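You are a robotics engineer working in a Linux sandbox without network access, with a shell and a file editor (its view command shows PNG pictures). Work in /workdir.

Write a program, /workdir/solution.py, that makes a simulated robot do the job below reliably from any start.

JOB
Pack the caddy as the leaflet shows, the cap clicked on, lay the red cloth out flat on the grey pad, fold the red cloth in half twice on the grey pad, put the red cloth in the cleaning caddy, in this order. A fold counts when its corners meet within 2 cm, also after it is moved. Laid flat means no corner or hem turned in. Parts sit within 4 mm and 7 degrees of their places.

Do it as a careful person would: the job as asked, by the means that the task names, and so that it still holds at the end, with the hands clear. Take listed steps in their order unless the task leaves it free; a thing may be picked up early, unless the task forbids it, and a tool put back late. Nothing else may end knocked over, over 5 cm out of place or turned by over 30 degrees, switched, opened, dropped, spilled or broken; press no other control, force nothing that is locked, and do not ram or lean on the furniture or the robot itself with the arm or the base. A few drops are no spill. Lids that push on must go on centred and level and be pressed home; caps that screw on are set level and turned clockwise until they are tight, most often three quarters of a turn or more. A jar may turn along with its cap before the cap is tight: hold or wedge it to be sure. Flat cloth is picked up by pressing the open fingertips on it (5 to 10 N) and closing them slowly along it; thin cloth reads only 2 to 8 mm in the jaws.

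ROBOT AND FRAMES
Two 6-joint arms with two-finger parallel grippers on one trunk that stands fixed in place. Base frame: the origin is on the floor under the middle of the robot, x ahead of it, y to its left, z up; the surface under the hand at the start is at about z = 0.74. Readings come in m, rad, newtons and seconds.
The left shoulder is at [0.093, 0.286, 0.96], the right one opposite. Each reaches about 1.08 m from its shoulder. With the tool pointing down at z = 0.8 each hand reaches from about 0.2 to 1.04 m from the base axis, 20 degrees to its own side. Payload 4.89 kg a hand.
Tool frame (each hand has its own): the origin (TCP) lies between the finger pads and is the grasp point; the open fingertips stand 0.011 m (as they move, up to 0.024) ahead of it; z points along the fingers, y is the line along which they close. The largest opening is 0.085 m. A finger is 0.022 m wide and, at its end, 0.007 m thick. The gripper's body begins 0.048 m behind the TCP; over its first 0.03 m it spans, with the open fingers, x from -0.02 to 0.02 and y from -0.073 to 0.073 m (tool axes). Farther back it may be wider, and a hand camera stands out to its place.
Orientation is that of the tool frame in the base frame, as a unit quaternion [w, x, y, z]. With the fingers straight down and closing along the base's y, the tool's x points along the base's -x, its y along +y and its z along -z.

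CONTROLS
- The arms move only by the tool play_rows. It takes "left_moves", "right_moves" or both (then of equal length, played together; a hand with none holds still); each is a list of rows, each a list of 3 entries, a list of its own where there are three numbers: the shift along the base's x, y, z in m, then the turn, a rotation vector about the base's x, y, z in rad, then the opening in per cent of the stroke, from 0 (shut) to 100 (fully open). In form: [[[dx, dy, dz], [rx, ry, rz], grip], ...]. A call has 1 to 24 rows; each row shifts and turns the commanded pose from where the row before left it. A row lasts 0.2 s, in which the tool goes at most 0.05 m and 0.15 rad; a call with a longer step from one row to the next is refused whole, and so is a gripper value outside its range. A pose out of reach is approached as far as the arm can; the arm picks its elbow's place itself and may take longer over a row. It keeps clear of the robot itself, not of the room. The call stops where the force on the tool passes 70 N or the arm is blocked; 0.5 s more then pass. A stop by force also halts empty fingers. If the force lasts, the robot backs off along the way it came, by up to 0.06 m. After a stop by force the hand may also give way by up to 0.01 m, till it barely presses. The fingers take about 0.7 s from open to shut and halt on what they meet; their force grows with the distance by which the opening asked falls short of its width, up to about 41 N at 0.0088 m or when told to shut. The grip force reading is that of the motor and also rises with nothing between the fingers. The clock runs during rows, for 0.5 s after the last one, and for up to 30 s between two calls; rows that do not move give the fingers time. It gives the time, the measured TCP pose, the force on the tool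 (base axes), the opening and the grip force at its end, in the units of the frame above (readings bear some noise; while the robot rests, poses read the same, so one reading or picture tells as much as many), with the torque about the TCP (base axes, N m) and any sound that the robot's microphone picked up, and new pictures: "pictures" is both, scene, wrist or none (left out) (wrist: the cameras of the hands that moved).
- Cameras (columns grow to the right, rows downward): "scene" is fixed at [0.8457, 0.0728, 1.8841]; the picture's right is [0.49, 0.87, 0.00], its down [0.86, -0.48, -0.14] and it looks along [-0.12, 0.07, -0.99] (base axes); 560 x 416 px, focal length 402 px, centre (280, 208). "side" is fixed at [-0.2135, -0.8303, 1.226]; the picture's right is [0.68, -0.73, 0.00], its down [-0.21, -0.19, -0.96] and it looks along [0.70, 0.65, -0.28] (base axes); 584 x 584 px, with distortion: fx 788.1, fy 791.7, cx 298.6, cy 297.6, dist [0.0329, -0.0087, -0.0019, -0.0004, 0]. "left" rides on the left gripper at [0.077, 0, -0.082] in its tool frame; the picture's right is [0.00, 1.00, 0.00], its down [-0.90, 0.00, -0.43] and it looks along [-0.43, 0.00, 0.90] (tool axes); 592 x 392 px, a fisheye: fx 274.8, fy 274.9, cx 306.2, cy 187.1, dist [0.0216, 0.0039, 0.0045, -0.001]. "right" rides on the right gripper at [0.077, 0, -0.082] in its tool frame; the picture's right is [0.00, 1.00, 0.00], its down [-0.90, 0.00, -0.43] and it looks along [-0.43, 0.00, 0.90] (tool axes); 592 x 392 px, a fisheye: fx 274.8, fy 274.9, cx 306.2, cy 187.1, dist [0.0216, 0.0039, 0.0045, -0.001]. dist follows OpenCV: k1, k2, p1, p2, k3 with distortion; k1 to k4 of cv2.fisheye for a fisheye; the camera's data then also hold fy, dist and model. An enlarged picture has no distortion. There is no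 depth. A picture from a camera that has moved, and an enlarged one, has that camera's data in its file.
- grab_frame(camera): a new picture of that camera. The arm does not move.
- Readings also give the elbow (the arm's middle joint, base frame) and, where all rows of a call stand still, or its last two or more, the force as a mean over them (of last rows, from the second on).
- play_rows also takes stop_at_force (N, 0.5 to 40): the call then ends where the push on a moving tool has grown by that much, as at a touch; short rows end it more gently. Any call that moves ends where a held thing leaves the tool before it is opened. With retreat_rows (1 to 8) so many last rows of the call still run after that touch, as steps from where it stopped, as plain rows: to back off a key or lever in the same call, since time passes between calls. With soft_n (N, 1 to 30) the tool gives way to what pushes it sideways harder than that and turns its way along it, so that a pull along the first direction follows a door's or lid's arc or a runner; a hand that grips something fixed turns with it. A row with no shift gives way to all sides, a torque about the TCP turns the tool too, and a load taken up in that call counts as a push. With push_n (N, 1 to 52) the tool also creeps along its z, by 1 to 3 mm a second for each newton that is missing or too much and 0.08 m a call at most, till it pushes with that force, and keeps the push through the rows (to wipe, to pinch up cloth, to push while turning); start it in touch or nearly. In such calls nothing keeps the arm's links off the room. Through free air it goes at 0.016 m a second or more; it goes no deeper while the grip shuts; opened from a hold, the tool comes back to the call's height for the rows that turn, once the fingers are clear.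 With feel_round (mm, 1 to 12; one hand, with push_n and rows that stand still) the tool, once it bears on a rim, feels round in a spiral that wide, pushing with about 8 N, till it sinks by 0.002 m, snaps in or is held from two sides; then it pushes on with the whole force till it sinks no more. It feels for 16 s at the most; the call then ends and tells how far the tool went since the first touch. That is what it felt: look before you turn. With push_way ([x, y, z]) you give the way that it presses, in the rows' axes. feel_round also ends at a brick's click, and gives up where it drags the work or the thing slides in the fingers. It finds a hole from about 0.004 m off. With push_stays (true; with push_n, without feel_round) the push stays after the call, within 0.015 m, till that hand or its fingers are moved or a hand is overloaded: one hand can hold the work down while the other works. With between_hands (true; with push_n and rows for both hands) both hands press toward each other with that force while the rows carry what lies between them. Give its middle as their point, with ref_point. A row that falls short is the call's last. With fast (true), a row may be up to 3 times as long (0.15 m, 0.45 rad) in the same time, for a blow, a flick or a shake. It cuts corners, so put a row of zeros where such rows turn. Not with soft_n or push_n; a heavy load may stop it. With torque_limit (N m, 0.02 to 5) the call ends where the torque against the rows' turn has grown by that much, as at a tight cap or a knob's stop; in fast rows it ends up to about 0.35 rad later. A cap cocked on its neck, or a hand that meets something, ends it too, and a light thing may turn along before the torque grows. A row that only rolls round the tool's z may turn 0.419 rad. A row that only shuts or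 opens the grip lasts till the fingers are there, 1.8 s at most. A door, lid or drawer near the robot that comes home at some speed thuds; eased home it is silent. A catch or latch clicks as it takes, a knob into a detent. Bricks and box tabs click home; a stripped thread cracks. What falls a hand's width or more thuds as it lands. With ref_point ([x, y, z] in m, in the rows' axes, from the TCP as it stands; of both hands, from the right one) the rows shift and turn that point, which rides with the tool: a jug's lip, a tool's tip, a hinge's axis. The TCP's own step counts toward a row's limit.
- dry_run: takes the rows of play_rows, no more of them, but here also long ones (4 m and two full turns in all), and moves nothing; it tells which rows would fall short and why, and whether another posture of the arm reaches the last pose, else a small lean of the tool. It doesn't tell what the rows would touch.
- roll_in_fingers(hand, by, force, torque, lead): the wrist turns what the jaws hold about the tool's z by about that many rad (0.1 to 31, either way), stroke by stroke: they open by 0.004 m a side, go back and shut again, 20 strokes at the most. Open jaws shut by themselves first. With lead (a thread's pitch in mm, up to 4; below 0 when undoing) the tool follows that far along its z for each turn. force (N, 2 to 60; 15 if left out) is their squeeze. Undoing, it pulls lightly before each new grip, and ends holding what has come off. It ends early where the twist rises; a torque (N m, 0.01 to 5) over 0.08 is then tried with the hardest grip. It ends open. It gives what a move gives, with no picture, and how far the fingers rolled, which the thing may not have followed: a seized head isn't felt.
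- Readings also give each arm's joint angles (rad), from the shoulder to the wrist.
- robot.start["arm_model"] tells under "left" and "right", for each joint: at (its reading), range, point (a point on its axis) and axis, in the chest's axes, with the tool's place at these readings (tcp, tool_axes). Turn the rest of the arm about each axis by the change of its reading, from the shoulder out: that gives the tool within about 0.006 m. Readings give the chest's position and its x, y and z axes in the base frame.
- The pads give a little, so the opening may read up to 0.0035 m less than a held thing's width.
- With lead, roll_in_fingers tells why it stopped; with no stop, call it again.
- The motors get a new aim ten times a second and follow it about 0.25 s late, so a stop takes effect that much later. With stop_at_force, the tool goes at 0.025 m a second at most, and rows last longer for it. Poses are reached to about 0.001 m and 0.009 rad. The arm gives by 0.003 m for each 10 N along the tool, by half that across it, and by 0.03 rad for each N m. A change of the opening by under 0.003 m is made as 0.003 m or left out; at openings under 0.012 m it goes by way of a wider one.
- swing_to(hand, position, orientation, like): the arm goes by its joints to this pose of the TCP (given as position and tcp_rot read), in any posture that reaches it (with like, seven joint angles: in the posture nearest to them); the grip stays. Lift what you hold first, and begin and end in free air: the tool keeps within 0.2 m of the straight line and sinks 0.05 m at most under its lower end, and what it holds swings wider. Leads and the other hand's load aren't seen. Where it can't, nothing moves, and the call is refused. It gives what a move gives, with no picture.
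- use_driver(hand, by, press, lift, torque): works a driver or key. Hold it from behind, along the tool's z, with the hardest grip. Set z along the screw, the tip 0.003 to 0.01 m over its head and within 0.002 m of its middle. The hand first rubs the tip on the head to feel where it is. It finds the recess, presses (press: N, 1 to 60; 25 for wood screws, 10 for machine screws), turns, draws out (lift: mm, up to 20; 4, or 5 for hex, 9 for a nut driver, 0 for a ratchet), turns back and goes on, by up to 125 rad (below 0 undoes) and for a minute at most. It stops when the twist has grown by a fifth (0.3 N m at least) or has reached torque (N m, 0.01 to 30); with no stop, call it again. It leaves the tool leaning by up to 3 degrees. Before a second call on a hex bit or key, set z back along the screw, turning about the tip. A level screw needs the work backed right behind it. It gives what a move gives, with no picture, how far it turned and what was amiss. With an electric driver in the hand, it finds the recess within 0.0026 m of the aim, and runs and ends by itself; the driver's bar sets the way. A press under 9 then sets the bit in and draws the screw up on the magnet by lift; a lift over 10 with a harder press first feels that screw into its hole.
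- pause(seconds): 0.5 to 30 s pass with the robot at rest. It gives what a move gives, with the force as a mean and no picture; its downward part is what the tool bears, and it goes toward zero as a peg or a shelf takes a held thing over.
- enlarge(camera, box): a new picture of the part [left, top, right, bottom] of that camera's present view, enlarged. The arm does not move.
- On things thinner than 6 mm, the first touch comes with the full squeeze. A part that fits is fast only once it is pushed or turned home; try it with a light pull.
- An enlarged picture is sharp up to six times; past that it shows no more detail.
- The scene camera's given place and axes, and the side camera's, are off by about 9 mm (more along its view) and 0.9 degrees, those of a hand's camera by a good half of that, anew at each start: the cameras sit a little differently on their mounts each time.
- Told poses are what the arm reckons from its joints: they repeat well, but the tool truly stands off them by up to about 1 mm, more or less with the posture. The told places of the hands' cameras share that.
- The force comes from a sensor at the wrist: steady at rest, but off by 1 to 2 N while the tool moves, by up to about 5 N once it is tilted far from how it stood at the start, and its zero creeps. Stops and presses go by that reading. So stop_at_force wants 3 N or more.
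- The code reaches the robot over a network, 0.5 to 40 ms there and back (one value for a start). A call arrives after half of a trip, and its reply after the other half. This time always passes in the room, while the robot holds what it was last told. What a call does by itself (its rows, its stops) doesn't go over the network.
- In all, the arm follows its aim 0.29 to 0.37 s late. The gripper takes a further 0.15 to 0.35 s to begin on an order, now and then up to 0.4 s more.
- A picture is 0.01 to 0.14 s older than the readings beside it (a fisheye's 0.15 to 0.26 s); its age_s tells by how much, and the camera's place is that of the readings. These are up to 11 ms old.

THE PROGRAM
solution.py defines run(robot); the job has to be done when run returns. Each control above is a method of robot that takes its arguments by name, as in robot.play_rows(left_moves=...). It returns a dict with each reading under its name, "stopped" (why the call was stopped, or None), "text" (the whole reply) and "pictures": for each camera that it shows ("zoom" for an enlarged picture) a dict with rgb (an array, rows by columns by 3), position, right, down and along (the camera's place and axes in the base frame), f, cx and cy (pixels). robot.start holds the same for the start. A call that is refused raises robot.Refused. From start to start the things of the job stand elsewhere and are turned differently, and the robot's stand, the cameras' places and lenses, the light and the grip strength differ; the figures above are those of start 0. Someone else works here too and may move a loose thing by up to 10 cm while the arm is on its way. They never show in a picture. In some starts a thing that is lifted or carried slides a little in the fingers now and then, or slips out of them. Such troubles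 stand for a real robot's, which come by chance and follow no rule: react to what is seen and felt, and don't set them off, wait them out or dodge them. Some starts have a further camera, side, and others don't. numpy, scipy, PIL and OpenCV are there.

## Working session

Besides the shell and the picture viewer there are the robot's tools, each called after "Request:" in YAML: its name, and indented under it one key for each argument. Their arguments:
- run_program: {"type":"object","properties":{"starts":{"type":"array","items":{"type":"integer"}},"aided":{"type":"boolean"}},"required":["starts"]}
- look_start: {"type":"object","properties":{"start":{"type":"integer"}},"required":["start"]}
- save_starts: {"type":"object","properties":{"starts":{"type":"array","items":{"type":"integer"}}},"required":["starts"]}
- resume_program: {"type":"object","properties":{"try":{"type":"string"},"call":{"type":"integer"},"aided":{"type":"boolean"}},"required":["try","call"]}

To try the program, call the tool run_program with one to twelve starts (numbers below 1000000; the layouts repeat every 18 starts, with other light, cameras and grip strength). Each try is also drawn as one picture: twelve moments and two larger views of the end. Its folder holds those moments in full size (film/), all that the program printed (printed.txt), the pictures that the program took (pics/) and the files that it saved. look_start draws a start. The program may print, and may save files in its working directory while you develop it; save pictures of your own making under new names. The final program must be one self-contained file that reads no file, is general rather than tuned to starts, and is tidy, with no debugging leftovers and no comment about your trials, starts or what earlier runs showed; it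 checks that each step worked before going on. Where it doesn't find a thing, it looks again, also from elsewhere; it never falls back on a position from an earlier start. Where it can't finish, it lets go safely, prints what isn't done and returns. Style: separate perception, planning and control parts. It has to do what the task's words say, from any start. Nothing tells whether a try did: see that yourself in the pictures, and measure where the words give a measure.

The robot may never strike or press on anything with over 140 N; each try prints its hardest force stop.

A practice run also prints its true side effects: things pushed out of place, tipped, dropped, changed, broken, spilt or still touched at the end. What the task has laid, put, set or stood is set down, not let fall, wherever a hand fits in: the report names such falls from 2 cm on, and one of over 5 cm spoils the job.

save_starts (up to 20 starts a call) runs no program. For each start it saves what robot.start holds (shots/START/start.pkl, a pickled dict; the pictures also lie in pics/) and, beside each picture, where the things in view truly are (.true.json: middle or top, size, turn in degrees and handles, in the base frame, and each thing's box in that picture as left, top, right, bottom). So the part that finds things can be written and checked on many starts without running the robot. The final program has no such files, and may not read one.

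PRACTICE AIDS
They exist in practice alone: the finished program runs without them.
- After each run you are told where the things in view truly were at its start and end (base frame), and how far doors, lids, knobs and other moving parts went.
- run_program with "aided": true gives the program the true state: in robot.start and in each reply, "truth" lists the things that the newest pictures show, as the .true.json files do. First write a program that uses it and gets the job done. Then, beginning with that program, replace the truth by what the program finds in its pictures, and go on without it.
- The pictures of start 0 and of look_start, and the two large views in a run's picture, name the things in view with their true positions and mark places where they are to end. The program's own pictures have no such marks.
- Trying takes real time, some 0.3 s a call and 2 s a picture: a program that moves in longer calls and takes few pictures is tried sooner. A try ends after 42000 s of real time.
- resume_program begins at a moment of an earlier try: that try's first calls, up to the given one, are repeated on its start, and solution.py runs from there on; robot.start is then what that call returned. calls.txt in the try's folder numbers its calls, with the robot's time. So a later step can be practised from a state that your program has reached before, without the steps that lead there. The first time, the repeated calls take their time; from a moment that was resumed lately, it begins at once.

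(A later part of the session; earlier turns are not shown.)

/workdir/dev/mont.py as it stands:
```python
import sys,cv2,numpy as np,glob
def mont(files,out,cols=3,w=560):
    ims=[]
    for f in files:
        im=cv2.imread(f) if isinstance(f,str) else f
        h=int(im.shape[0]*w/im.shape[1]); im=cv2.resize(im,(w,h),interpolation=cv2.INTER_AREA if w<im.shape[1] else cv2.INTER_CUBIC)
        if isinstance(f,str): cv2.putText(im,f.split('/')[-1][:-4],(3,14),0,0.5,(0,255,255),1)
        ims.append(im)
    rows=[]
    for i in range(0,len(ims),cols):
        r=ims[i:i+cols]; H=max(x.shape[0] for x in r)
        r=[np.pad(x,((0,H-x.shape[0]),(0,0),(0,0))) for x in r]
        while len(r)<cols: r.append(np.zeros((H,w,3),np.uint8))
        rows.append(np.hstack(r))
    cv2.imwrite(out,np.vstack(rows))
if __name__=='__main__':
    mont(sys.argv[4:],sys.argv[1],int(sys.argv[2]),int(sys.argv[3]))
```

View /workdir/runs/051_start110/film.png

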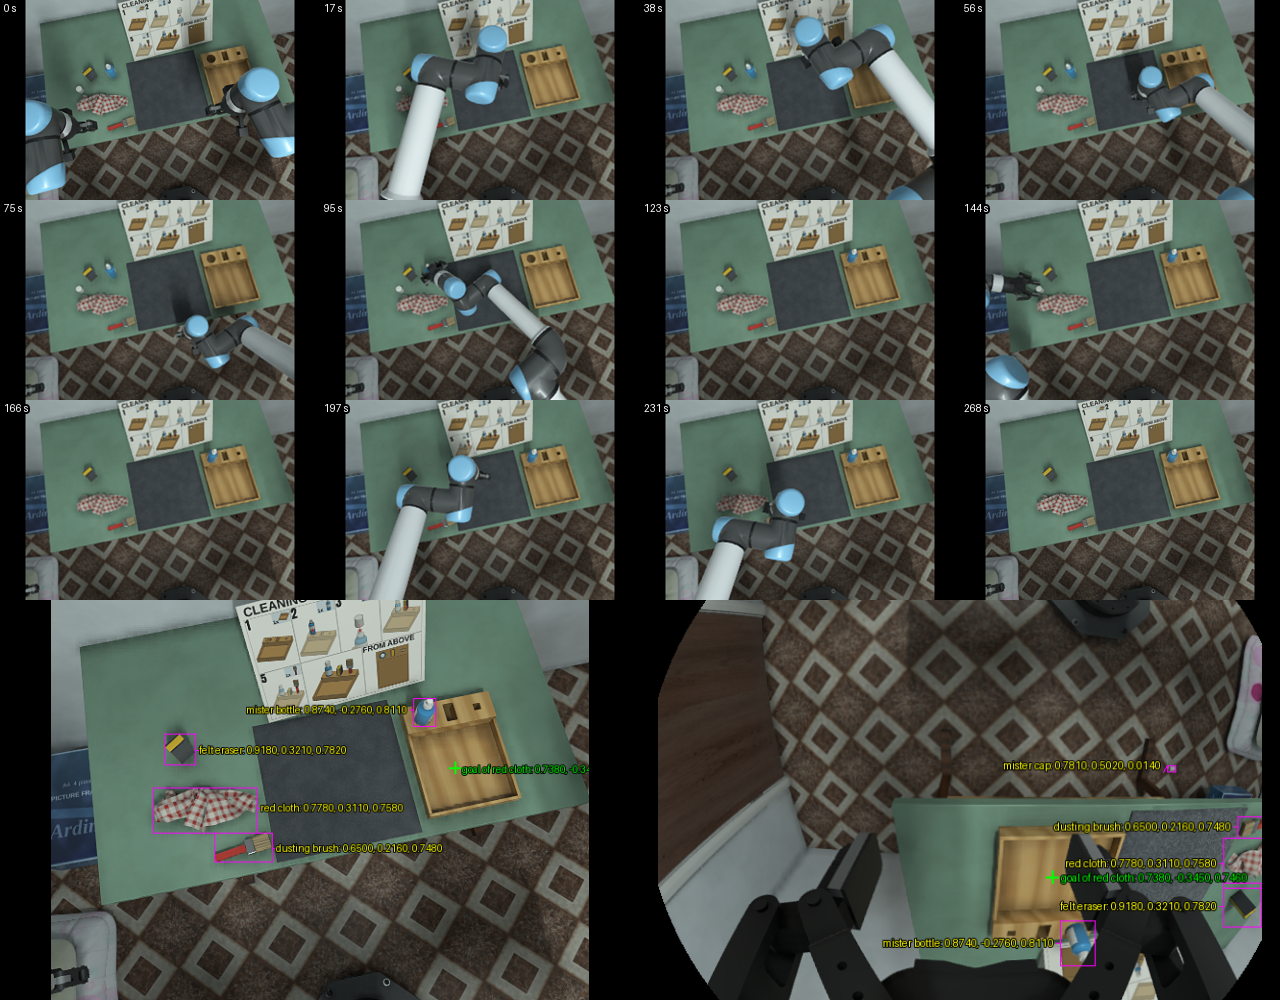

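View /workdir/runs/051_start111/film.png

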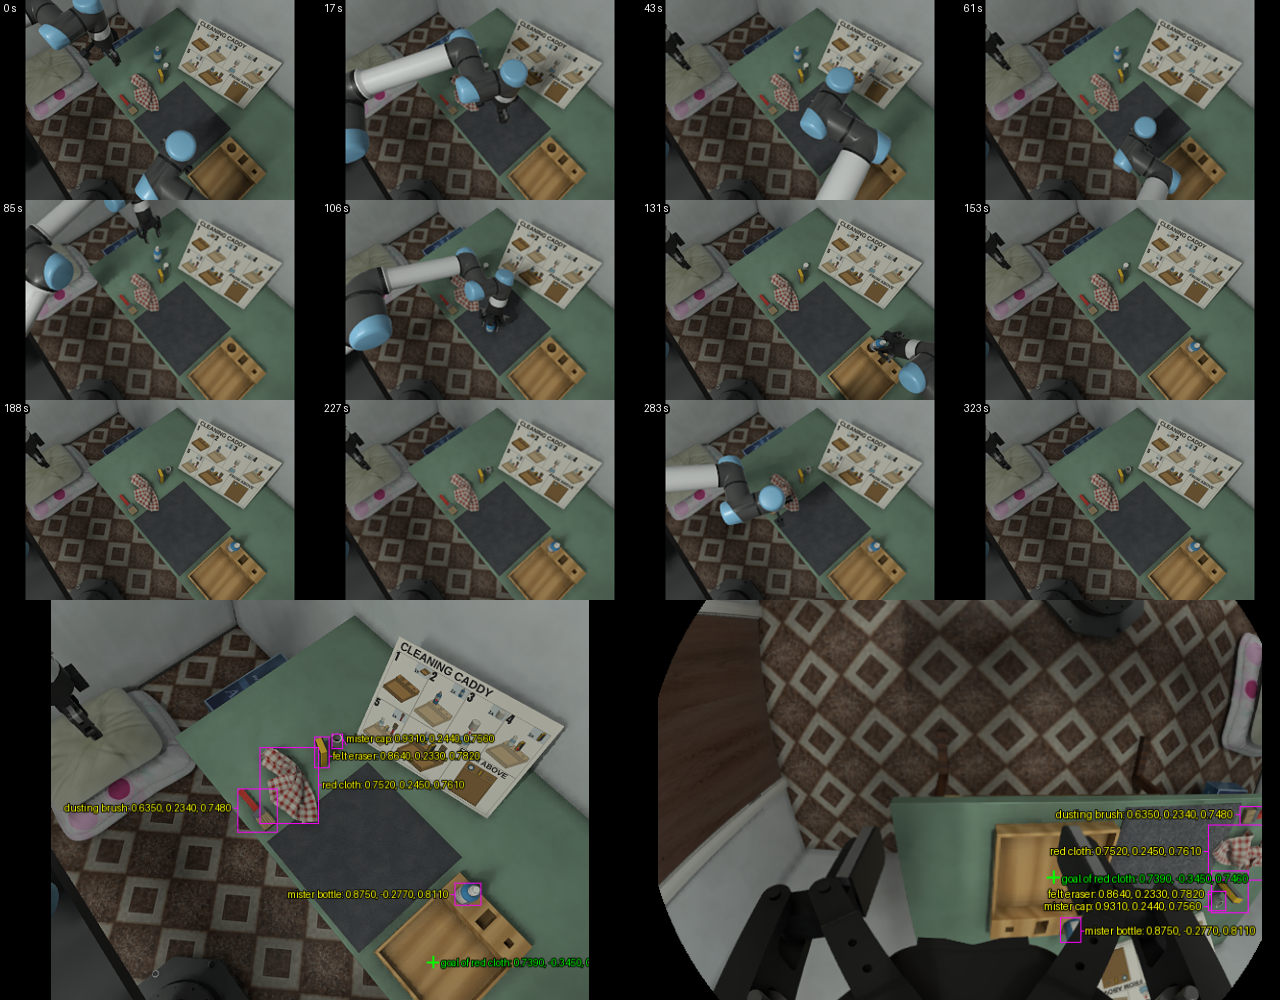

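```bash
cd /workdir/dev; grep -hv '#D$' src/35_parts.py src/57_grasps.py
```

```text
# ======================================================================================
# Perception: the loose parts
# ======================================================================================

# The doubt about a part's pose: on a level top, propped on something, and between the fingers.
RESTING = (0.01, 0.01, 0.0, 0.0, 0.0, 0.3)
PROPPED = (0.01, 0.01, 0.01, 0.25, 0.25, 0.25)
GRIPPED = (0.004, 0.001, 0.004, 0.01, 0.1, 0.01)
WIDE_REACHES = (0.015, 0.008, 0.004, 0.002)
FAIR_FIT, GOOD_FIT, SURE_FIT = 0.55, 0.68, 0.79


def lathe(*profile):
    """Corners of a solid of revolution about z, from pairs of radius and height."""
    angles = np.arange(32) * math.pi / 16
    return [[r * math.cos(a), r * math.sin(a), z] for r, z in profile for a in angles]


class Piece:
    """A convex piece of a part, of one colour; joined names the faces that others cover."""

    def __init__(self, corners, colour, tint=None, joined=(), label=(1.0, 1.0)):
        hull = ConvexHull(corners)
        self.corners, self.colour, self.tint, self.label = hull.points, colour, tint, label
        self.faces = hull.equations
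        self.planes = np.unique(hull.equations.round(7), axis=0)
        self.bare = ~(self.faces[:, :3] @ np.reshape(joined, (-1, 3)).T > 0.999).any(1)
        self.face, slot = np.divmod(np.arange(3 * len(self.faces)), 3)
        self.neighbour = hull.neighbors[self.face, slot]
        self.apex, self.a, self.b = (hull.points[hull.simplices[self.face, (slot + k) % 3]]
                                     for k in range(3))

    def entry(self, eye, rays):
        """How far each ray runs from the eye to this piece; infinity where it misses."""
        height = self.planes[:, :3] @ eye + self.planes[:, 3]
        slope = rays @ self.planes[:, :3].T
        slope[np.abs(slope) < 1e-9] = 1e-9
        reach = -height / slope
        enters = np.where(slope < 0, reach, 0.0).max(1)
        return np.where(enters < np.where(slope > 0, reach, np.inf).min(1), enters, np.inf)

    def outline(self, eye):
        """Edges round the faces that show from the eye."""
        shown = self.bare & (self.faces[:, :3] @ eye + self.faces[:, 3] > 0)
        rim = np.flatnonzero(shown[self.face] & ~shown[self.neighbour])
        lengths = np.linalg.norm(self.b[rim] - self.a[rim], axis=1)
        counts = np.ceil(lengths / 0.003).astype(int)
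        share = np.concatenate([[]] + [(np.arange(n) + 0.5) / n for n in counts])[:, None]
        a, b, apex = (np.repeat(v[rim], counts, axis=0) for v in (self.a, self.b, self.apex))
        along = (b - a) / np.repeat(lengths, counts)[:, None]
        out = (a - apex) - along * ((a - apex) * along).sum(1, keepdims=True)
        points = a + share * (b - a)
        edges = Edges(points, along, out / np.linalg.norm(out, axis=1, keepdims=True), self.tint)
        return edges.only(~self.labelled(points))

    def labelled(self, points):
        return (points[:, 2] > self.label[0]) & (points[:, 2] < self.label[1])


class Part:
    """A loose part; its frame lies in its middle, and z points up when it is in its place.

    rests lists the part's axes that can point up as it lies or stands, the wanted one first;
    grips lists (point, closing axis, width, squeeze) for the fingers; twins lists the turns that
    leave it as it is, or is None for a round part. It is known by the colour of its first piece."""

    def __init__(self, name, pieces, rests, grips, twins):
        self.name, self.pieces, self.grips = name, pieces, grips
        self.round = twins is None
        self.twins = [turn(UP * k * math.pi / 12) for k in range(24)] if self.round else twins
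        self.corners = np.vstack([p.corners for p in pieces])
        self.size = np.ptp(self.corners, axis=0)
        self.rests = [turn(unit(np.cross(up, UP) + [1e-9, 0, 0]) * math.acos(up[2])) for up in rests]
        self.key = pieces[0].colour
        grid = np.stack(np.meshgrid(*[np.linspace(-s / 2 + 0.006, s / 2 - 0.006, max(2, int(s / 0.011)))
                                      for s in self.size]), -1).reshape(-1, 3)
        depth = np.max([-(grid @ p.planes[:, :3].T + p.planes[:, 3]).max(1) for p in pieces], axis=0)
        self.balls = np.column_stack([grid, np.full(len(grid), 0.007)])[depth > -0.003]

    def resting(self, R, point, level):
        """The pose in which the part, turned by R, rests on this level over the point."""
        return Pose(at_height(point, level - (self.corners @ R[2]).min()), R)

    def boxes(self, pose):
        return [Box(pose @ Pose((p.corners.min(0) + p.corners.max(0)) / 2),
                    np.ptp(p.corners, axis=0), self.round) for p in self.pieces]

    def nearest_twin(self, pose, like):
        """The pose that looks like the first and is turned most like the second."""
        if self.round:
            tilt = np.cross(like.R[:, 2], pose.R[:, 2])
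            angle = math.atan2(np.linalg.norm(tilt), like.R[:, 2] @ pose.R[:, 2])
            return Pose(pose.p, turn(unit(tilt + 1e-9 * like.R[:, 0]) * angle) @ like.R)
        return Pose(pose.p, max((pose.R @ t for t in self.twins),
                                key=lambda R: np.trace(R.T @ like.R)))

    def offset(self, pose, other):
        """How far (m, rad) the part is from one pose to the other."""
        return (np.linalg.norm(pose.p - other.p),
                np.linalg.norm(turn_between(self.nearest_twin(pose, other).R, other.R)))

    def balls_at(self, pose):
        return np.column_stack([pose.apply(self.balls[:, :3]), self.balls[:, 3]])

    def first_hits(self, eye, rays):
        """The piece that each ray meets first (-1 for none), and how far away."""
        reach = np.array([p.entry(eye, rays) for p in self.pieces])
        return np.where(np.isfinite(reach.min(0)), reach.argmin(0), -1), reach.min(0)

    def edges(self, eye):
        edges = Edges()
        for piece in self.pieces:
            if piece.tint is None:
                continue
            outline = piece.outline(eye)
            if not len(outline.points):
                continue
            away = outline.points - eye
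            distance = np.linalg.norm(away, axis=1)
            rays = away / distance[:, None]
            _, reach = self.first_hits(eye, rays)
            aside = np.cross(rays, outline.along)
            aside *= (np.sign((aside * outline.outward).sum(1))
                      / (np.linalg.norm(aside, axis=1) + 1e-9))[:, None]
            behind, _ = self.first_hits(eye, away + 0.0015 * aside)
            alike = np.array([p.colour == piece.colour for p in self.pieces] + [False])[behind]
            edges += outline.only((reach > distance - 0.001) & ~alike)
        return edges


BOTTLE = Part("mister bottle",
              [Piece(lathe((0.021, -0.063), (0.021, 0.0242), (0.0177, 0.0298), (0.012, 0.0366)),
                     "blue", BLUISH, [UP], label=(-0.033, 0.018)),
               Piece(lathe((0.011, 0.0366), (0.011, 0.0488)), "white", WHITISH, [-UP]),
               Piece(lathe((0.0067, 0.0488), (0.0067, 0.063)), "white", WHITISH, [-UP])],
              [(0, 0, 1), (1, 0, 0)], [((0, 0, 0.012), (0, 1, 0), 0.042, 0.008)], None)
CAP = Part("mister cap", [Piece(lathe((0.0145, -0.016), (0.0145, 0.016)), "white", WHITISH)],
           [(0, 0, 1), (1, 0, 0)], [((0, 0, 0.002), (0, 1, 0), 0.029, 0.006)], None)
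ERASER_LAYERS = [brick(span, (-0.0225, 0.0225), (-0.0425, 0.0425))
                 for span in ((0.0082, 0.0123), (-0.0082, 0.0082), (-0.0123, -0.0082))]
ERASER_CORE = Piece(ERASER_LAYERS[1], "yellow", YELLOWISH, [(1, 0, 0), (-1, 0, 0)])
ERASER = Part("felt eraser", [ERASER_CORE, Piece(ERASER_LAYERS[0], "dark"), Piece(ERASER_LAYERS[2], "dark")],
              [(0, 0, 1), (0, 1, 0), (1, 0, 0)],
              [((0, 0, 0.026), (1, 0, 0), 0.025, 0.014), ((0, 0, 0.026), (0, 1, 0), 0.045, 0.02)],
              [np.diag(d) for d in ((1, 1, 1), (-1, -1, 1), (1, -1, -1), (-1, 1, -1))])
# Seen from above, an eraser that lies flat shows nothing but felt.
FELT = Part(ERASER.name, [Piece(ERASER_LAYERS[0], "dark", DARK, [(-1, 0, 0)]), ERASER_CORE,
                          Piece(ERASER_LAYERS[2], "dark")], [(1, 0, 0)], ERASER.grips, ERASER.twins)
BRUSH = Part("dusting brush",
             [Piece(brick((-0.008, 0.008), (-0.008, 0.008), (-0.0675, 0.0115)), "red", REDDISH, [UP]),
              Piece(brick((-0.019, 0.019), (-0.008, 0.008), (0.0115, 0.031)), "grey"),
              Piece(brick((-0.018, 0.018), (-0.007, 0.007), (0.031, 0.0685)), "wood", WOODEN, [-UP])],
             [(0, 1, 0), (1, 0, 0)],
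             [((0, 0, 0.02), (1, 0, 0), 0.038, 0.008), ((0, 0, 0.02), (0, 1, 0), 0.016, 0.008)],
             [np.diag(d) for d in ((1, 1, 1), (-1, -1, 1))])
PARTS = (BOTTLE, CAP, ERASER, BRUSH)


class Patch:
    """A sparse grid of a view's pixels round a point, against which poses of a part are scored."""

    def __init__(self, view, point, radius, count=44):
        half = radius / view.pixel_size(point)
        steps = np.linspace(-half, half, count)
        grid = np.round(view.project(point) + np.stack(np.meshgrid(steps, steps), -1)).astype(int)
        self.shape, self.view = grid.shape[:2], view
        self.pixels = np.clip(grid.reshape(-1, 2), 0, view.lens.size - 1)
        self.rays = view.rays(grid.reshape(-1, 2))
        self.seen = view.shows(view.pose.p + self.rays * np.linalg.norm(point - view.pose.p))

    def mask(self, colour):
        return getattr(self.view.colours, colour)[self.pixels[:, 1], self.pixels[:, 0]] & self.seen

    def paint(self, part, pose):
        """For each pixel, the piece of the part that should show there; -1 for none, -2 for a label."""
        eye, rays = pose.inverse().apply(self.view.pose.p), self.rays @ pose.R
        pieces, reach = part.first_hits(eye, rays)
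        first = np.flatnonzero(pieces == 0)
        pieces[first[part.pieces[0].labelled(eye + rays[first] * reach[first, None])]] = -2
        return pieces

    def likeness(self, part, pose):
        """0 to 1: how well the colours bear out the part at this pose."""
        pieces = self.paint(part, pose)
        shown = (pieces >= 0) & self.seen
        key = self.mask(part.key)
        if ((pieces == 0) & self.seen).sum() < 4:
            return 0.0
        near = ndimage.binary_dilation((pieces != -1).reshape(self.shape), iterations=4).ravel()
        stray = (key & near & (pieces == -1)).sum()
        right = sum((self.mask("grey" if p.colour in ("white", "dark") else p.colour)
                     & (pieces == i)).sum() for i, p in enumerate(part.pieces))
        own = (key & (pieces == 0)).sum() / (((pieces == 0) & self.seen).sum() + stray)
        in_view = min(1.0, 3.0 * shown.sum() / (pieces >= 0).sum())
        return in_view * (0.5 * own + 0.5 * right / (shown.sum() + stray))


def colour_blobs(view, colour, outline):
    """Middles (pixels) of the patches of one colour that lie over the table, largest first."""
    least, bridge = {"white": (0.015, 0.0), "red": (0.009, 0.0), "blue": (0.004, 0.05),
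                     "yellow": (0.003, 0.004), "dark": (0.02, 0.0)}[colour]
    level = TABLE_HEIGHT + 0.02
    pixel = view.pixel_size(view.on_level(view.lens.size / 2.0, level))
    mask = getattr(view.colours, colour).astype(np.uint8)
    mask = cv2.morphologyEx(mask, cv2.MORPH_OPEN, np.ones((max(2, int(least / pixel)),) * 2))
    labels, count = ndimage.label(cv2.dilate(mask, np.ones((1 + int(bridge / pixel),) * 2)))
    blobs = []
    for index, window in enumerate(ndimage.find_objects(labels), 1):
        rows, columns = np.nonzero((labels[window] == index) & (mask[window] > 0))
        middle = np.array([columns.mean() + window[1].start, rows.mean() + window[0].start])
        point = view.on_level(middle, level)
        area = len(rows) * view.pixel_size(point) ** 2
        if 1.2e-4 < area < 8e-3 and view.shows([point])[0] and within(outline, point, 0.02):
            blobs.append((area, middle))
    return [middle for _, middle in sorted(blobs, key=lambda b: -b[0])]


def refine_part(part, pose, views, doubt=RESTING, reaches=(0.01, 0.005, 0.0025, 0.0015)):
    """The pose near this one that fits the views best, and a score (0 to 1) that trusts the last view most."""
    fitted, share = fit_pose(part, pose, views, doubt, reaches)
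    patch = Patch(views[-1], fitted.p, 0.6 * part.size.max() + 0.012)
    fits = [(fitted, 0.6 * patch.likeness(part, fitted) + 0.4 * share)]
    if part is ERASER and abs(pose.R[2, 0]) > 0.7:
        felt_up = pose.R if pose.R[2, 0] > 0 else pose.R * [-1, -1, 1]
        fits.append(refine_part(FELT, Pose(pose.p, felt_up), views, doubt, reaches))
    return max(fits, key=lambda fit: fit[1])


def reconsider(part, fit, view, doubt=RESTING):
    """A poor fit of a long part that lies, or a better one: shifted along it, or turned end for end."""
    pose, score = fit
    if pose is None or score > SURE_FIT or part is CAP or abs(pose.R[2, 2]) > 0.5:
        return fit
    rivals = [refine_part(part, Pose(pose.p + run * at_height(pose.R[:, 2], 0.0), turn(UP * angle) @ pose.R),
                          [view], doubt, WIDE_REACHES)
              for angle in (0.0, math.pi) for run in (-0.03, -0.012, 0.012, 0.03)]
    return max([fit] + rivals, key=lambda rival: rival[1] - 0.04 * (rival is not fit))


def spot_part(part, view, outline, level_at, doubt=RESTING, phantoms=()):
    """The pose of the part, near a resting one, that fits the view best, and its score (0 to 1).

    A pose counts less where it is partly hidden, and at the phantoms: places where it was sought in vain.
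    """
    best = (None, 0.0)
    for middle in colour_blobs(view, part.key, outline)[:8]:
        guesses = []
        for number, rest in enumerate(part.rests):
            anchor = view.on_level(middle, part.resting(rest, UP, TABLE_HEIGHT).p[2])
            level = level_at(anchor)
            patch = Patch(view, anchor, part.size.max() * (0.9 if part is BRUSH else 0.75) + 0.01, 36)
            half_turn = part in (ERASER, FELT, CAP)
            yaws = [0.0] if part.round and not number else np.arange(0, 6.28 / (1 + half_turn), 0.3927)
            for yaw in yaws:
                pose = part.resting(turn(UP * yaw) @ rest, anchor, level)
                drawn = patch.pixels[patch.paint(part, pose) == 0]
                if len(drawn):
                    pose = pose.shifted(view.on_level(middle, pose.p[2])
                                        - view.on_level(drawn.mean(0), pose.p[2]))
                    guesses.append((patch.likeness(part, pose) - 0.04 * number, number, pose))
        for likeness, number, pose in sorted(guesses, key=lambda g: -g[0])[:5]:
            if likeness > 0.3:
                pose, score = refine_part(part, pose, [view], doubt)
                score -= (0.04 * number + 0.2 * np.mean(~view.shows(pose.apply(part.balls[:, :3])))
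                          + 0.12 * any(np.linalg.norm(pose.p - point) < 0.02 for point in phantoms))
                if within(outline, pose.p) and view.screens.distances(pose.p)[0] > 0.002:
                    best = max(best, (pose, score), key=lambda b: b[1])
        if best[1] > SURE_FIT:
            break
    return reconsider(part, best, view, doubt)


def hollowness(view, cap):
    """How much darker the middle of the cap's end that faces the camera is than that end's rim."""
    end = np.array([0.0, 0.0, math.copysign(0.016, cap.R[:, 2] @ (view.pose.p - cap.p))])
    rim, *inner = (view.sample(view.project(cap.apply(Edges.ring(end, r, BRIGHT).points))[None],
                               view.colours.level) for r in (0.0128, 0.008, 0.004))
    return math.log(np.median(rim) / np.percentile(inner, 20))
# ======================================================================================
# Planning: grasps, and the moves that take a part to its seat
# ======================================================================================

STAND_OFF, RAKE = 0.07, 0.05
CAMERA_AXIS = unit([-0.43, 0.0, 0.9])


def backed_off(tool, distance):
    return tool.shifted(-distance * tool.R[:, 2])


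class Grasp:
    """Where the tool is in a part's frame; depth is how far the fingertips pass the grip point."""

    def __init__(self, tool, width, squeeze, depth):
        self.tool, self.width, self.depth = tool, width, depth
        self.opening, self.closing = min(width + 0.02, STROKE), width - squeeze
        side, tip = width / 2 + 0.007, finger_reach(width)
        self.fingertips = np.array(brick((-0.011, 0.011), (-side, side), (tip,)))

    @classmethod
    def all_of(cls, part):
        grasps, shape = [], Boxes(part.boxes(Pose(np.zeros(3))))
        for point, axis, width, squeeze in part.grips:
            for angle, depth in itertools.product(np.radians(np.arange(0, 360, 10)),
                                                  (0.019, 0.013, 0.008, 0.003, -0.001)):
                along = turn(angle * np.array(axis)) @ -UP
                tool = Pose(np.array(point) - along * (finger_reach(width) - depth),
                            np.column_stack([np.cross(axis, along), axis, along]))
                grasp = cls(tool, width, squeeze, depth)
                if shape.gap(placed_balls(tool, grasp.opening)) > 0.003:
                    grasps.append(grasp)
        return grasps


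class Transfer:
    """One hand takes a part from one pose to another; each is the twin that the grasp refers to."""

    def __init__(self, hand, grasp, source, target, cost):
        self.hand, self.grasp, self.source, self.target, self.cost = hand, grasp, source, target, cost


class PartPlanner:
    """Finds the hands and grasps that take one part to its seat, by way of the pad if need be."""

    def __init__(self, part, arms, room):
        self.part, self.arms, self.room = part, arms, room
        self.grasps = Grasp.all_of(part)

    def cost(self, arm, grasp, tool, hard, soft):
        """How awkward it is to hold the part with the tool at this pose; None where it cannot be."""
        if tool.R[2, 2] > -0.3 or abs(tool.R[2, 1]) > (0.14 if self.part.round else 0.35) or not arm.reaches(tool):
            return None
        spare, roll, _ = arm.posture(tool)
        if abs(roll) > arm.roll_limit - 0.25:
            return None
        tips = tool.apply(grasp.fingertips)
        ground = (tips[:, 2] - self.room.level_at(tips)).min()
        if ground < 0.0015 or not (arm.reaches(backed_off(tool, STAND_OFF), 0.008)
                                   and arm.reaches(tool.raised(0.072), 0.006)):
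            return None
        balls = arm.balls(tool, grasp.opening)
        body = balls[(balls[:, :3] - tool.p) @ tool.R[:, 2] < -0.02]
        swept = np.vstack([balls, placed_balls(backed_off(tool, 0.035), grasp.opening),
                           placed_balls(backed_off(tool, STAND_OFF), grasp.opening)])
        free = min(hard.gap(swept), (body[:, 2] - body[:, 3]).min() - self.room.pad.p[2])
        if free < 0.003:
            return None
        slant = math.acos(-tool.R[2] @ CAMERA_AXIS)
        return (0.5 * math.acos(-tool.R[2, 2]) ** 2 + 0.25 * slant ** 2 + 0.03 * roll ** 2
                + 60 * max(0.02 - free, 0) + 30 * max(0.035 - spare, 0)
                + 10 * np.clip(0.01 - soft.gap(swept), 0, 0.04)
                + 30 * (0.019 - grasp.depth) + 60 * max(0.004 - ground, 0) + 3 * abs(tool.R[2, 1]))

    def holds(self, pose):
        """For each hand and grasp that can hold the part at this pose: the cost and the best twin."""
        hard = Boxes(self.room.boxes(without=self.part, cloth=False))
        soft = Boxes([self.room.heap] if self.room.heap else [])
        options = {}
        for hand, arm in self.arms.items():
            if np.linalg.norm(pose.p - arm.base) > 1.16:
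                continue
            for twin in (Pose(pose.p, pose.R @ t) for t in self.part.twins):
                for grasp in self.grasps:
                    cost = self.cost(arm, grasp, twin @ grasp.tool, hard, soft)
                    if cost is not None and cost < options.get((hand, grasp), (np.inf,))[0]:
                        options[hand, grasp] = (cost, twin)
        return options

    def relay_point(self):
        """A free place on the pad that both hands reach."""
        boxes = Boxes(self.room.boxes(without=self.part))
        points = self.room.pad.apply(brick(np.arange(-0.06, 0.11, 0.02), np.arange(-0.1, 0.11, 0.02), (0,)))
        farthest = np.max([np.linalg.norm(points - arm.base, axis=1) for arm in self.arms.values()], axis=0)
        return points[np.argmin(farthest - 3 * np.minimum(boxes.distances(points + 0.02 * UP), 0.11))]

    def first_transfer(self, pose):
        """The first move of the cheapest sequence from this pose to the seat; None if there is none."""
        places = [pose, self.room.seat(self.part)]
        options = [self.holds(p) for p in places]
        if not options[0]:
            return None
        point = self.relay_point()
        for number, rest in enumerate([None] + self.part.rests[:2]):
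            if rest is not None:
                alike = self.part.round and rest[2, 2] > 0.9
                stops = [self.part.resting(turn(UP * yaw) @ rest, point, point[2])
                         for yaw in ([0.0] if alike else np.radians(np.arange(0, 360, 30)))]
                options += [self.holds(stop) for stop in stops]
            transfer, total = self.cheapest(options)
            if transfer and (number or total < 4.5):
                return transfer
        return None

    @staticmethod
    def cheapest(options):
        """Shortest way from the first place to the second: its first move, and its cost."""
        def link(a, b):
            key = min(a.keys() & b.keys(), key=lambda k: a[k][0] + b[k][0], default=None)
            return key and Transfer(*key, a[key][1], b[key][1], 2.0 + a[key][0] + b[key][0])

        queue, done, order = [(0.0, 0, 0, None)], set(), itertools.count(1)
        while queue:
            total, _, place, first = heapq.heappop(queue)
            if place == 1:
                return first, total
            if place not in done:
                done.add(place)
                for other in set(range(len(options))) - done:
                    move = link(options[place], options[other])
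                    if move:
                        heapq.heappush(queue, (total + move.cost, next(order), other, first or move))
        return None, np.inf

    def raking(self, pose):
        """A hand, its pose and the way by which its shut fingertips draw the part out of a tight place, or None."""
        part, room = self.part, self.room
        hard, balls = Boxes(room.boxes(without=part, cloth=False)), part.balls_at(pose)
        middle = np.linalg.norm((balls[:, :3] - pose.p)[:, :2], axis=1) < 0.016
        top, home = (balls[middle, 2] + balls[middle, 3]).max(), bearing(room.pad.p - pose.p)
        rolls = part.round and abs(pose.R[2, 2]) < 0.5

        def awkward(way):
            free = hard.gap(part.balls_at(pose.shifted(RAKE * way)))
            return abs(wrap(bearing(way) - home)) + 2 * rolls * abs(way @ pose.R[:, 2]) - 40 * min(free, 0.025)

        ways = sorted(map(heading, home + np.arange(-2.0, 2.1, 0.25)), key=awkward)
        for behind, way, lean, hand in itertools.product((0.7, 0.55, 0.4) if rolls else (0.0,), ways[:8],
                                                         np.arange(0.0, 1.1, 0.15), HANDS):
            arm, across = self.arms[hand], way - (way @ pose.R[:, 2]) * pose.R[:, 2]
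            point = at_height(pose.p, top - 0.004) - behind * part.size[0] * (across + 0.4 * UP)
            R = tool_axes(arm.outward(point), lean)
            tool = Pose(point - finger_reach(0.0) * R[:, 2], R)
            stages = [tool.raised(0.06), tool, tool.shifted(RAKE * way)]
            if all(arm.reaches(q, 0.006) and hard.gap(arm.balls(q, 0.0)) > 0.0 for q in stages):
                return hand, tool, way
        return None

    def resting_place(self, hand, grasp):
        """Where on the pad this hand can set the part down, as it holds it."""
        point, options = self.relay_point(), []
        hard = Boxes(self.room.boxes(without=self.part, cloth=False))
        for (number, rest), twin, yaw in itertools.product(
                enumerate(self.part.rests), self.part.twins, np.radians(np.arange(0, 360, 30))):
            pose = self.part.resting(turn(UP * yaw) @ rest @ twin, point, point[2] + 0.002)
            cost = self.cost(self.arms[hand], grasp, pose @ grasp.tool, hard, Boxes([]))
            if cost is not None:
                options.append((cost + number, pose.raised(-0.002)))
        if not options:
            raise Trouble("there is no place to set the %s down" % self.part.name)
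        return min(options, key=lambda option: option[0])[1]
```

```bash
cd /workdir/dev; grep -hv '#D$' src/55_room.py; ls ../runs/051_start110/pics | grep png | sed -n 18,45p | tr '\n' ' '; echo; ls ../runs/051_start111/pics | grep png | sed -n 20,65p | tr '\n' ' '; ls ../runs/051_start110/film
```

```text
SLIDE = 0.03


class Room:
    """What stands where, as far as it is known."""

    SEATS = {part: Pose(socket + UP * (middle - Caddy.SOCKET_DEPTH), turn(UP * math.pi / 2))
             for part, socket, middle in ((BOTTLE, Caddy.ROUND_SOCKET, 0.063),
                                          (CAP, Caddy.ROUND_SOCKET, 0.116),
                                          (ERASER, Caddy.WIDE_SOCKET, 0.0425),
                                          (BRUSH, Caddy.SMALL_SOCKET, 0.0675))}

    def __init__(self):
        self.pad = self.caddy = self.leaflet = self.heap = self.outline = None
        self.brink = 0.5  # how far before the pad's middle the table ends
        self.loose = {}
        self.packed = set()

    @property
    def table(self):
        return self.pad.p[2] - Pad.THICKNESS

    def slab(self, top):
        """A box for the table, from its near edge on and up to this height over the pad."""
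        return Box(self.pad @ Pose([1.0 - self.brink, 0.0, top - 0.4]), (2.0, 4.0, 0.8))

    def seat(self, part):
        return self.caddy @ self.SEATS[part]

    def level_at(self, points):
        """Height of the table, the pad or the caddy under the points."""
        level = np.where((np.abs(self.pad.inverse().apply(points)[..., :2]) < Pad.SIDE / 2).all(-1),
                         self.pad.p[2], self.table)
        if self.caddy is None:
            return level
        on_block = self.caddy.inverse().apply(points)[..., 0] > Caddy.SIZE[0] / 2 - Caddy.BLOCK
        return np.where(self.in_caddy(points), self.table + np.where(on_block, Caddy.HEIGHT, Caddy.FLOOR), level)

    def in_caddy(self, points, margin=0.0):
        return (np.abs(self.caddy.inverse().apply(points)[..., :2]) < np.array(Caddy.SIZE) / 2 + margin).all(-1)

    def part_boxes(self, without=None):
        poses = {**self.loose, **{part: self.seat(part) for part in self.packed}}
        return [box for part, pose in poses.items() if part is not without
                for box in part.boxes(pose)]

    def boxes(self, without=None, cloth=True):
        """All that stands up from the table."""
        return (self.part_boxes(without) + ([] if self.caddy is None else Caddy.boxes(self.caddy))
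                + [box for box in (self.leaflet, self.heap if cloth else None) if box is not None])


def glide(arm, a, b):
    """Close poses from a to b, along which the wrist stays inside its range."""
    tilt = np.cross(a.R[:, 2], b.R[:, 2])
    tilt = unit(tilt) * math.atan2(np.linalg.norm(tilt), a.R[:, 2] @ b.R[:, 2])
    first, last = arm.roll(a), arm.roll(b)

    def between(count):
        return [arm.rolled(a.p + t * (b.p - a.p), turn(t * tilt) @ a.R[:, 2], first + t * (last - first))
                for t in np.arange(count + 1) / count]

    rough = between(8)
    swing = max(np.linalg.norm(turn_between(p.R, q.R)) for p, q in zip(rough, rough[1:])) * 8
    return between(max(1, math.ceil(np.linalg.norm(b.p - a.p) / 0.038), math.ceil(swing / 0.125)))[1:]


def plan_route(arm, start, goal, gap, room, other_arm, load=None):
    """A path from start to goal that keeps clear and low; load is (part, its pose in the tool)."""
    boxes = Boxes(room.boxes(without=load and load[0]) + [room.slab(0.0)])

    def clearance(pose):
        balls = arm.balls(pose, gap)
        if load:
            balls = np.vstack([balls, load[0].balls_at((pose @ load[1]).raised(-SLIDE / 2))])
        return min(boxes.gap(balls), ball_gap(balls, other_arm) - 0.01)

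    def lifted(pose, height):
        return arm.drawn_in(Pose(at_height(pose.p, height), pose.R))

    def least_height(pose, margin):
        return next((z for z in np.arange(pose.p[2], 1.3, 0.015)
                     if clearance(lifted(pose, z)) > margin), np.inf)

    def route(track, margin):
        """The track, raised over what is in its way."""
        needs = [min(margin, at_start + 0.25 * np.linalg.norm(q.p - start.p),
                     at_goal + 0.25 * np.linalg.norm(q.p - goal.p)) for q in track]
        heights = np.array([least_height(q, need) for q, need in zip(track, needs)])
        if not np.isfinite(heights).all():
            return None
        bumps = np.where(heights > [q.p[2] for q in track], heights, 0.0)
        apart = np.abs(np.subtract.outer(*[np.arange(len(track))] * 2))
        heights = np.maximum(heights, (bumps - 0.025 * np.maximum(apart - 1, 0)).max(1))
        path = [start] + [lifted(q, z) for q, z in zip(track, heights)] + [goal]
        needs = [at_start] + needs + [at_goal]
        for a, b, need in zip(path, path[1:], np.minimum(needs[:-1], needs[1:])):
            if not arm.reaches(b, 0.003) or clearance(a.toward(b, 0.5)) < min(need, 0.012) - 0.002:
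                return None
        return [b for a, b in zip(path, path[1:])
                if np.linalg.norm(b.p - a.p) + np.abs(b.R - a.R).max() > 1e-4] or [goal]

    at_start, at_goal = clearance(start) - 0.002, clearance(goal) - 0.002
    direct = [start] + glide(arm, start, goal)
    hubs = [arm.drawn_in(direct[len(direct) // 2], inward) for inward in (0.12, 0.25, -0.16)]
    tracks = [direct] + [[start] + glide(arm, start, hub) + glide(arm, hub, goal) for hub in hubs]
    for margin in (0.028, 0.012):
        routes = []
        for track in tracks:
            routes += filter(None, [route(track, margin)])
            if routes and not load:
                break
        if routes:
            return min(routes, key=lambda r: sum(q.p[2] - room.table for q in r))
    raise Trouble("no free way for the hand")


def plan_look(arm, mount, target, distance, room, yaws=(0.0, 0.6, -0.6, 1.2, -1.2), leans=None):
    """A pose from which the hand's camera looks at the target from this far; None if there is none."""
    boxes = Boxes(room.boxes())
    for lean in np.arange(-0.2, 0.9, 0.1) if leans is None else leans:
        for yaw in yaws:
            R = tool_axes(arm.outward(target) + yaw, lean)
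            pose = Pose(target - R @ (distance * mount.R[:, 2] + mount.p), R)
            if arm.reaches(pose, 0.02) and boxes.gap(arm.balls(pose, STROKE)) > 0.035:
                return pose
    return None
060_zoom.png 061_zoom.png 062_zoom.png 066_zoom.png 069_zoom.png 078_zoom.png 090_zoom.png 091_zoom.png 095_scene.png 096_zoom.png 097_zoom.png 098_zoom.png 101_zoom.png 105_zoom.png 108_zoom.png 120_scene.png 121_zoom.png 122_zoom.png 123_zoom.png 126_zoom.png 127_zoom.png 131_zoom.png 134_zoom.png 139_zoom.png 142_zoom.png 146_zoom.png 149_zoom.png 152_zoom.png 
062_zoom.png 066_zoom.png 069_zoom.png 086_zoom.png 090_zoom.png 098_zoom.png 099_right.png 100_scene.png 112_zoom.png 113_zoom.png 116_scene.png 117_zoom.png 118_zoom.png 119_zoom.png 122_zoom.png 126_zoom.png 129_zoom.png 141_scene.png 142_zoom.png 143_zoom.png 144_zoom.png 145_zoom.png 148_zoom.png 149_zoom.png 152_zoom.png 156_zoom.png 159_zoom.png 162_zoom.png 167_zoom.png 171_zoom.png 176_zoom.png 179_zoom.png 184_zoom.png 187_zoom.png 191_zoom.png 195_zoom.png 199_zoom.png 203_zoom.png 207_zoom.png 212_zoom.png 216_zoom.png 219_zoom.png 224_zoom.png 227_zoom.png 231_zoom.png 235_zoom.png 00_0s.png
01_17s.png
02_38s.png
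03_56s.png
04_75s.png
05_95s.png
06_123s.png
07_144s.png
08_166s.png
09_197s.png
10_231s.png
11_268s.png
```

```bash
cd /workdir/dev; A=../runs/051_start110/pics; B=../runs/051_start111/pics; python3 mont.py ../v/a.png 5 380 $A/098_zoom.png $A/101_zoom.png $A/105_zoom.png $A/108_zoom.png $A/120_scene.png $B/122_zoom.png $B/129_zoom.png $B/143_zoom.png $B/144_zoom.png $B/145_zoom.png $B/152_zoom.png $B/156_zoom.png $B/159_zoom.png $B/162_zoom.png $B/167_zoom.png; cat $A/108_zoom.json; cat $B/129_zoom.json; sed -n 100,125p ../runs/051_start111/calls.txt | tr '\n' ';'; grep -n "class Colours" -A48 src/20_camera.py; cat t_felt.py | head -40
```

```text
{"position": [0.8751, 0.4707, 0.9259], "right": [-0.9892, 0.1464, 0.0013], "down": [0.1329, 0.9022, -0.4104], "along": [-0.0612, -0.4058, -0.9119], "f": 1297.2, "cx": 289.3, "cy": 343.9, "age_s": 0.229}{"position": [0.9409, 0.3553, 0.9256], "right": [-0.9988, 0.0484, 0.0013], "down": [0.0435, 0.9094, -0.4136], "along": [-0.0212, -0.413, -0.9105], "f": 1290.6, "cx": 311.8, "cy": 296.1, "age_s": 0.173}100 158.4 s play_rows;101 159.4 s pause;102 159.4 s enlarge;103 166.7 s play_rows;104 167.8 s pause;105 167.8 s enlarge;106 169.1 s play_rows;107 170.1 s pause;108 170.1 s enlarge;109 171.0 s play_rows;110 174.2 s play_rows;111 176.2 s play_rows;112 177.7 s play_rows;113 179.9 s play_rows;114 180.9 s play_rows;115 182.3 s play_rows;116 186.6 s play_rows;117 187.6 s pause;118 187.6 s grab_frame;119 188.1 s enlarge;120 188.1 s enlarge;121 188.3 s enlarge;122 188.5 s enlarge;123 191.8 s play_rows;124 192.8 s pause;125 192.8 s enlarge;142:class Colours:
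143-    """Masks of the colours that occur, by hue alone where that tells them apart."""
144-
145-    def __init__(self, rgb):
146-        logs = np.log(rgb + 2.0)
147-        red, blue = logs[..., 0] - logs[..., 1], logs[..., 2] - logs[..., 1]
148-        self.level = rgb.mean(-1)
149-        self.redness = red
150-        self.green = (red < -0.15) & (red > -0.5) & (blue < -0.05) & (blue > -0.3)
151-        self.blue = (blue > 0.12) & (red < -0.35)
152-        self.yellow = (blue < -0.85) & (red > 0.0)
153-        self.wood = (red > 0.06) & (red < 0.5) & (blue < -0.22) & (blue > -0.85)
154-        self.red = (red > 0.6) & (blue > -0.3)
155-        self.pink = (red > 0.17) & (blue > -0.2)
156-        self.rosy = (red > 0.1) & (blue > -0.2)
157-        self.grey = (np.abs(red + 0.01) < 0.13) & (blue > -0.11) & (blue < 0.25)
158-        ground = np.median(self.level[self.green]) if self.green.sum() > 50 else self.level.mean()
159-        self.white = self.grey & (self.level > 1.05 * ground)
160-        self.dark = self.grey & ~self.white
161-
162-
163-class Plan:
164-    """A square grid on a level plane, onto which pictures are laid as seen from above."""
165-
166-    def __init__(self, centre, size, step):
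167-        counts = np.round(np.broadcast_to(size, 2) / step).astype(int)
168-        self.step, self.z = step, centre[2]
169-        self.origin = np.array(centre[:2]) - (counts - 1) * step / 2
170-        self.cells = np.stack(np.meshgrid(np.arange(counts[0]), np.arange(counts[1])), -1)
171-        self.points = self.point(self.cells)
172-
173-    def point(self, cells):
174-        flat = self.origin + np.asarray(cells, float) * self.step
175-        return np.concatenate([flat, np.full(flat.shape[:-1] + (1,), self.z)], -1)
176-
177-    def cell(self, points):
178-        return (np.asarray(points)[..., :2] - self.origin) / self.step
179-
180-    def picture(self, view):
181-        blur = 0.4 * self.step / view.pixel_size(self.points.mean((0, 1)))
182-        image = cv2.GaussianBlur(view.rgb, (0, 0), blur) if blur > 0.4 else view.rgb
183-        return view.sample(view.project(self.points), image)
184-
185-    def seen(self, view):
186-        """Mask of the cells that the view shows."""
187-        coarse = self.points[::6, ::6]
188-        shown = view.shows(coarse.reshape(-1, 3)).reshape(coarse.shape[:2])
189-        return np.repeat(np.repeat(shown, 6, 0), 6, 1)[:self.points.shape[0], :self.points.shape[1]]
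from tools import *
import time
def setup(n,run):
    cp=pickle.load(open(run+'/cp_cap.pkl','rb')); st=pickle.load(open(f'/workdir/shots/{n%18}/start.pkl','rb'))
    cams={}
    for name in ('scene','left','right'):
        cam=Camera(name,loadpic(sorted(glob.glob(run+f'/pics/*_{name}.png'))[0])); p,R,g=cp['cams'][name]; cam.correction=Pose(p,R); cam.gains=g; cams[name]=cam
    room=Room(); room.pad=Pose(*cp['pad']); room.caddy=Pose(*cp['caddy']); room.packed={BOTTLE,CAP}; room.outline=cp['outline']
    return cams,room,st
run='/workdir/runs/043_start36'; cams,room,st=setup(36,run)
true=room.seat(ERASER).p-np.array([72.2,-68.2,13.4])/1000; print('true',true)
padbox=Box(room.pad,(Pad.SIDE+.004,Pad.SIDE+.004,0.002))
views={}; ims=[]
for k,c in ((187,'scene'),(191,'right'),(213,'right'),(216,'right')):
    v=View(cams[c],loadpic(f'{run}/pics/{k}_zoom.png')).behind(room.part_boxes()); views[k]=v
    for part in (ERASER,FELT):
      for tag,lv,d in (('rest',room.level_at,RESTING),('prop',lambda _:room.table+0.018,PROPPED)):
        t=time.time(); pose,score=spot_part(part,v,room.outline,lv,d)
        print(k,part.key,tag,round(score,2),pose and (((pose.p-true)*1000).round(1),np.degrees(np.arccos(abs(pose.R[2]))).round()),round(time.time()-t,1))
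        if k==187 and part is FELT and tag=='prop': first=pose
for ks in ((187,191),(187,216),(187,191,216)):
    pose,score=refine_part(ERASER,first,[views[k] for k in ks],PROPPED,(0.015,0.008,0.004,0.002))
    print(ks,round(score,2),((pose.p-true)*1000).round(1),np.degrees(np.arccos(abs(pose.R[2]))).round())
R=FakeRig(st); room.loose[ERASER]=pose; pl=PartPlanner(ERASER,R.arms,room); tr=pl.first_transfer(pose); print('  transfer',tr and (tr.hand,tr.target.p,tr.grasp.width),'rake',[x.p if hasattr(x,'p') else x for x in pl.raking(pose)])
o=pl.holds(pose); print(len(o), sorted((round(v[0],2),k[0],k[1].width,k[1].depth) for k,v in o.items())[:5])
for yaw in (0,0.8,1.57):
  for name,pt in (('tray',room.caddy.apply(Caddy.TRAY_MIDDLE)),('tray corner',room.caddy.apply(Caddy.TRAY_MIDDLE+[0.045,0.05,0])),('pad edge',room.pad.apply([-0.16,0.05,0])),('pad',room.pad.p)):
    q=ERASER.resting(turn(UP*yaw)@ERASER.rests[2],pt,pt[2]); room.loose[ERASER]=q; t=time.time(); tr=pl.first_transfer(q)
    print(name,yaw,tr and (tr.hand,tr.target.p,tr.target.R[2].round(1),tr.grasp.width,tr.grasp.depth,(tr.source@tr.grasp.tool).R[:,2].round(2),(tr.source@tr.grasp.tool).R[:,0].round(2)),round(time.time()-t,1))
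```

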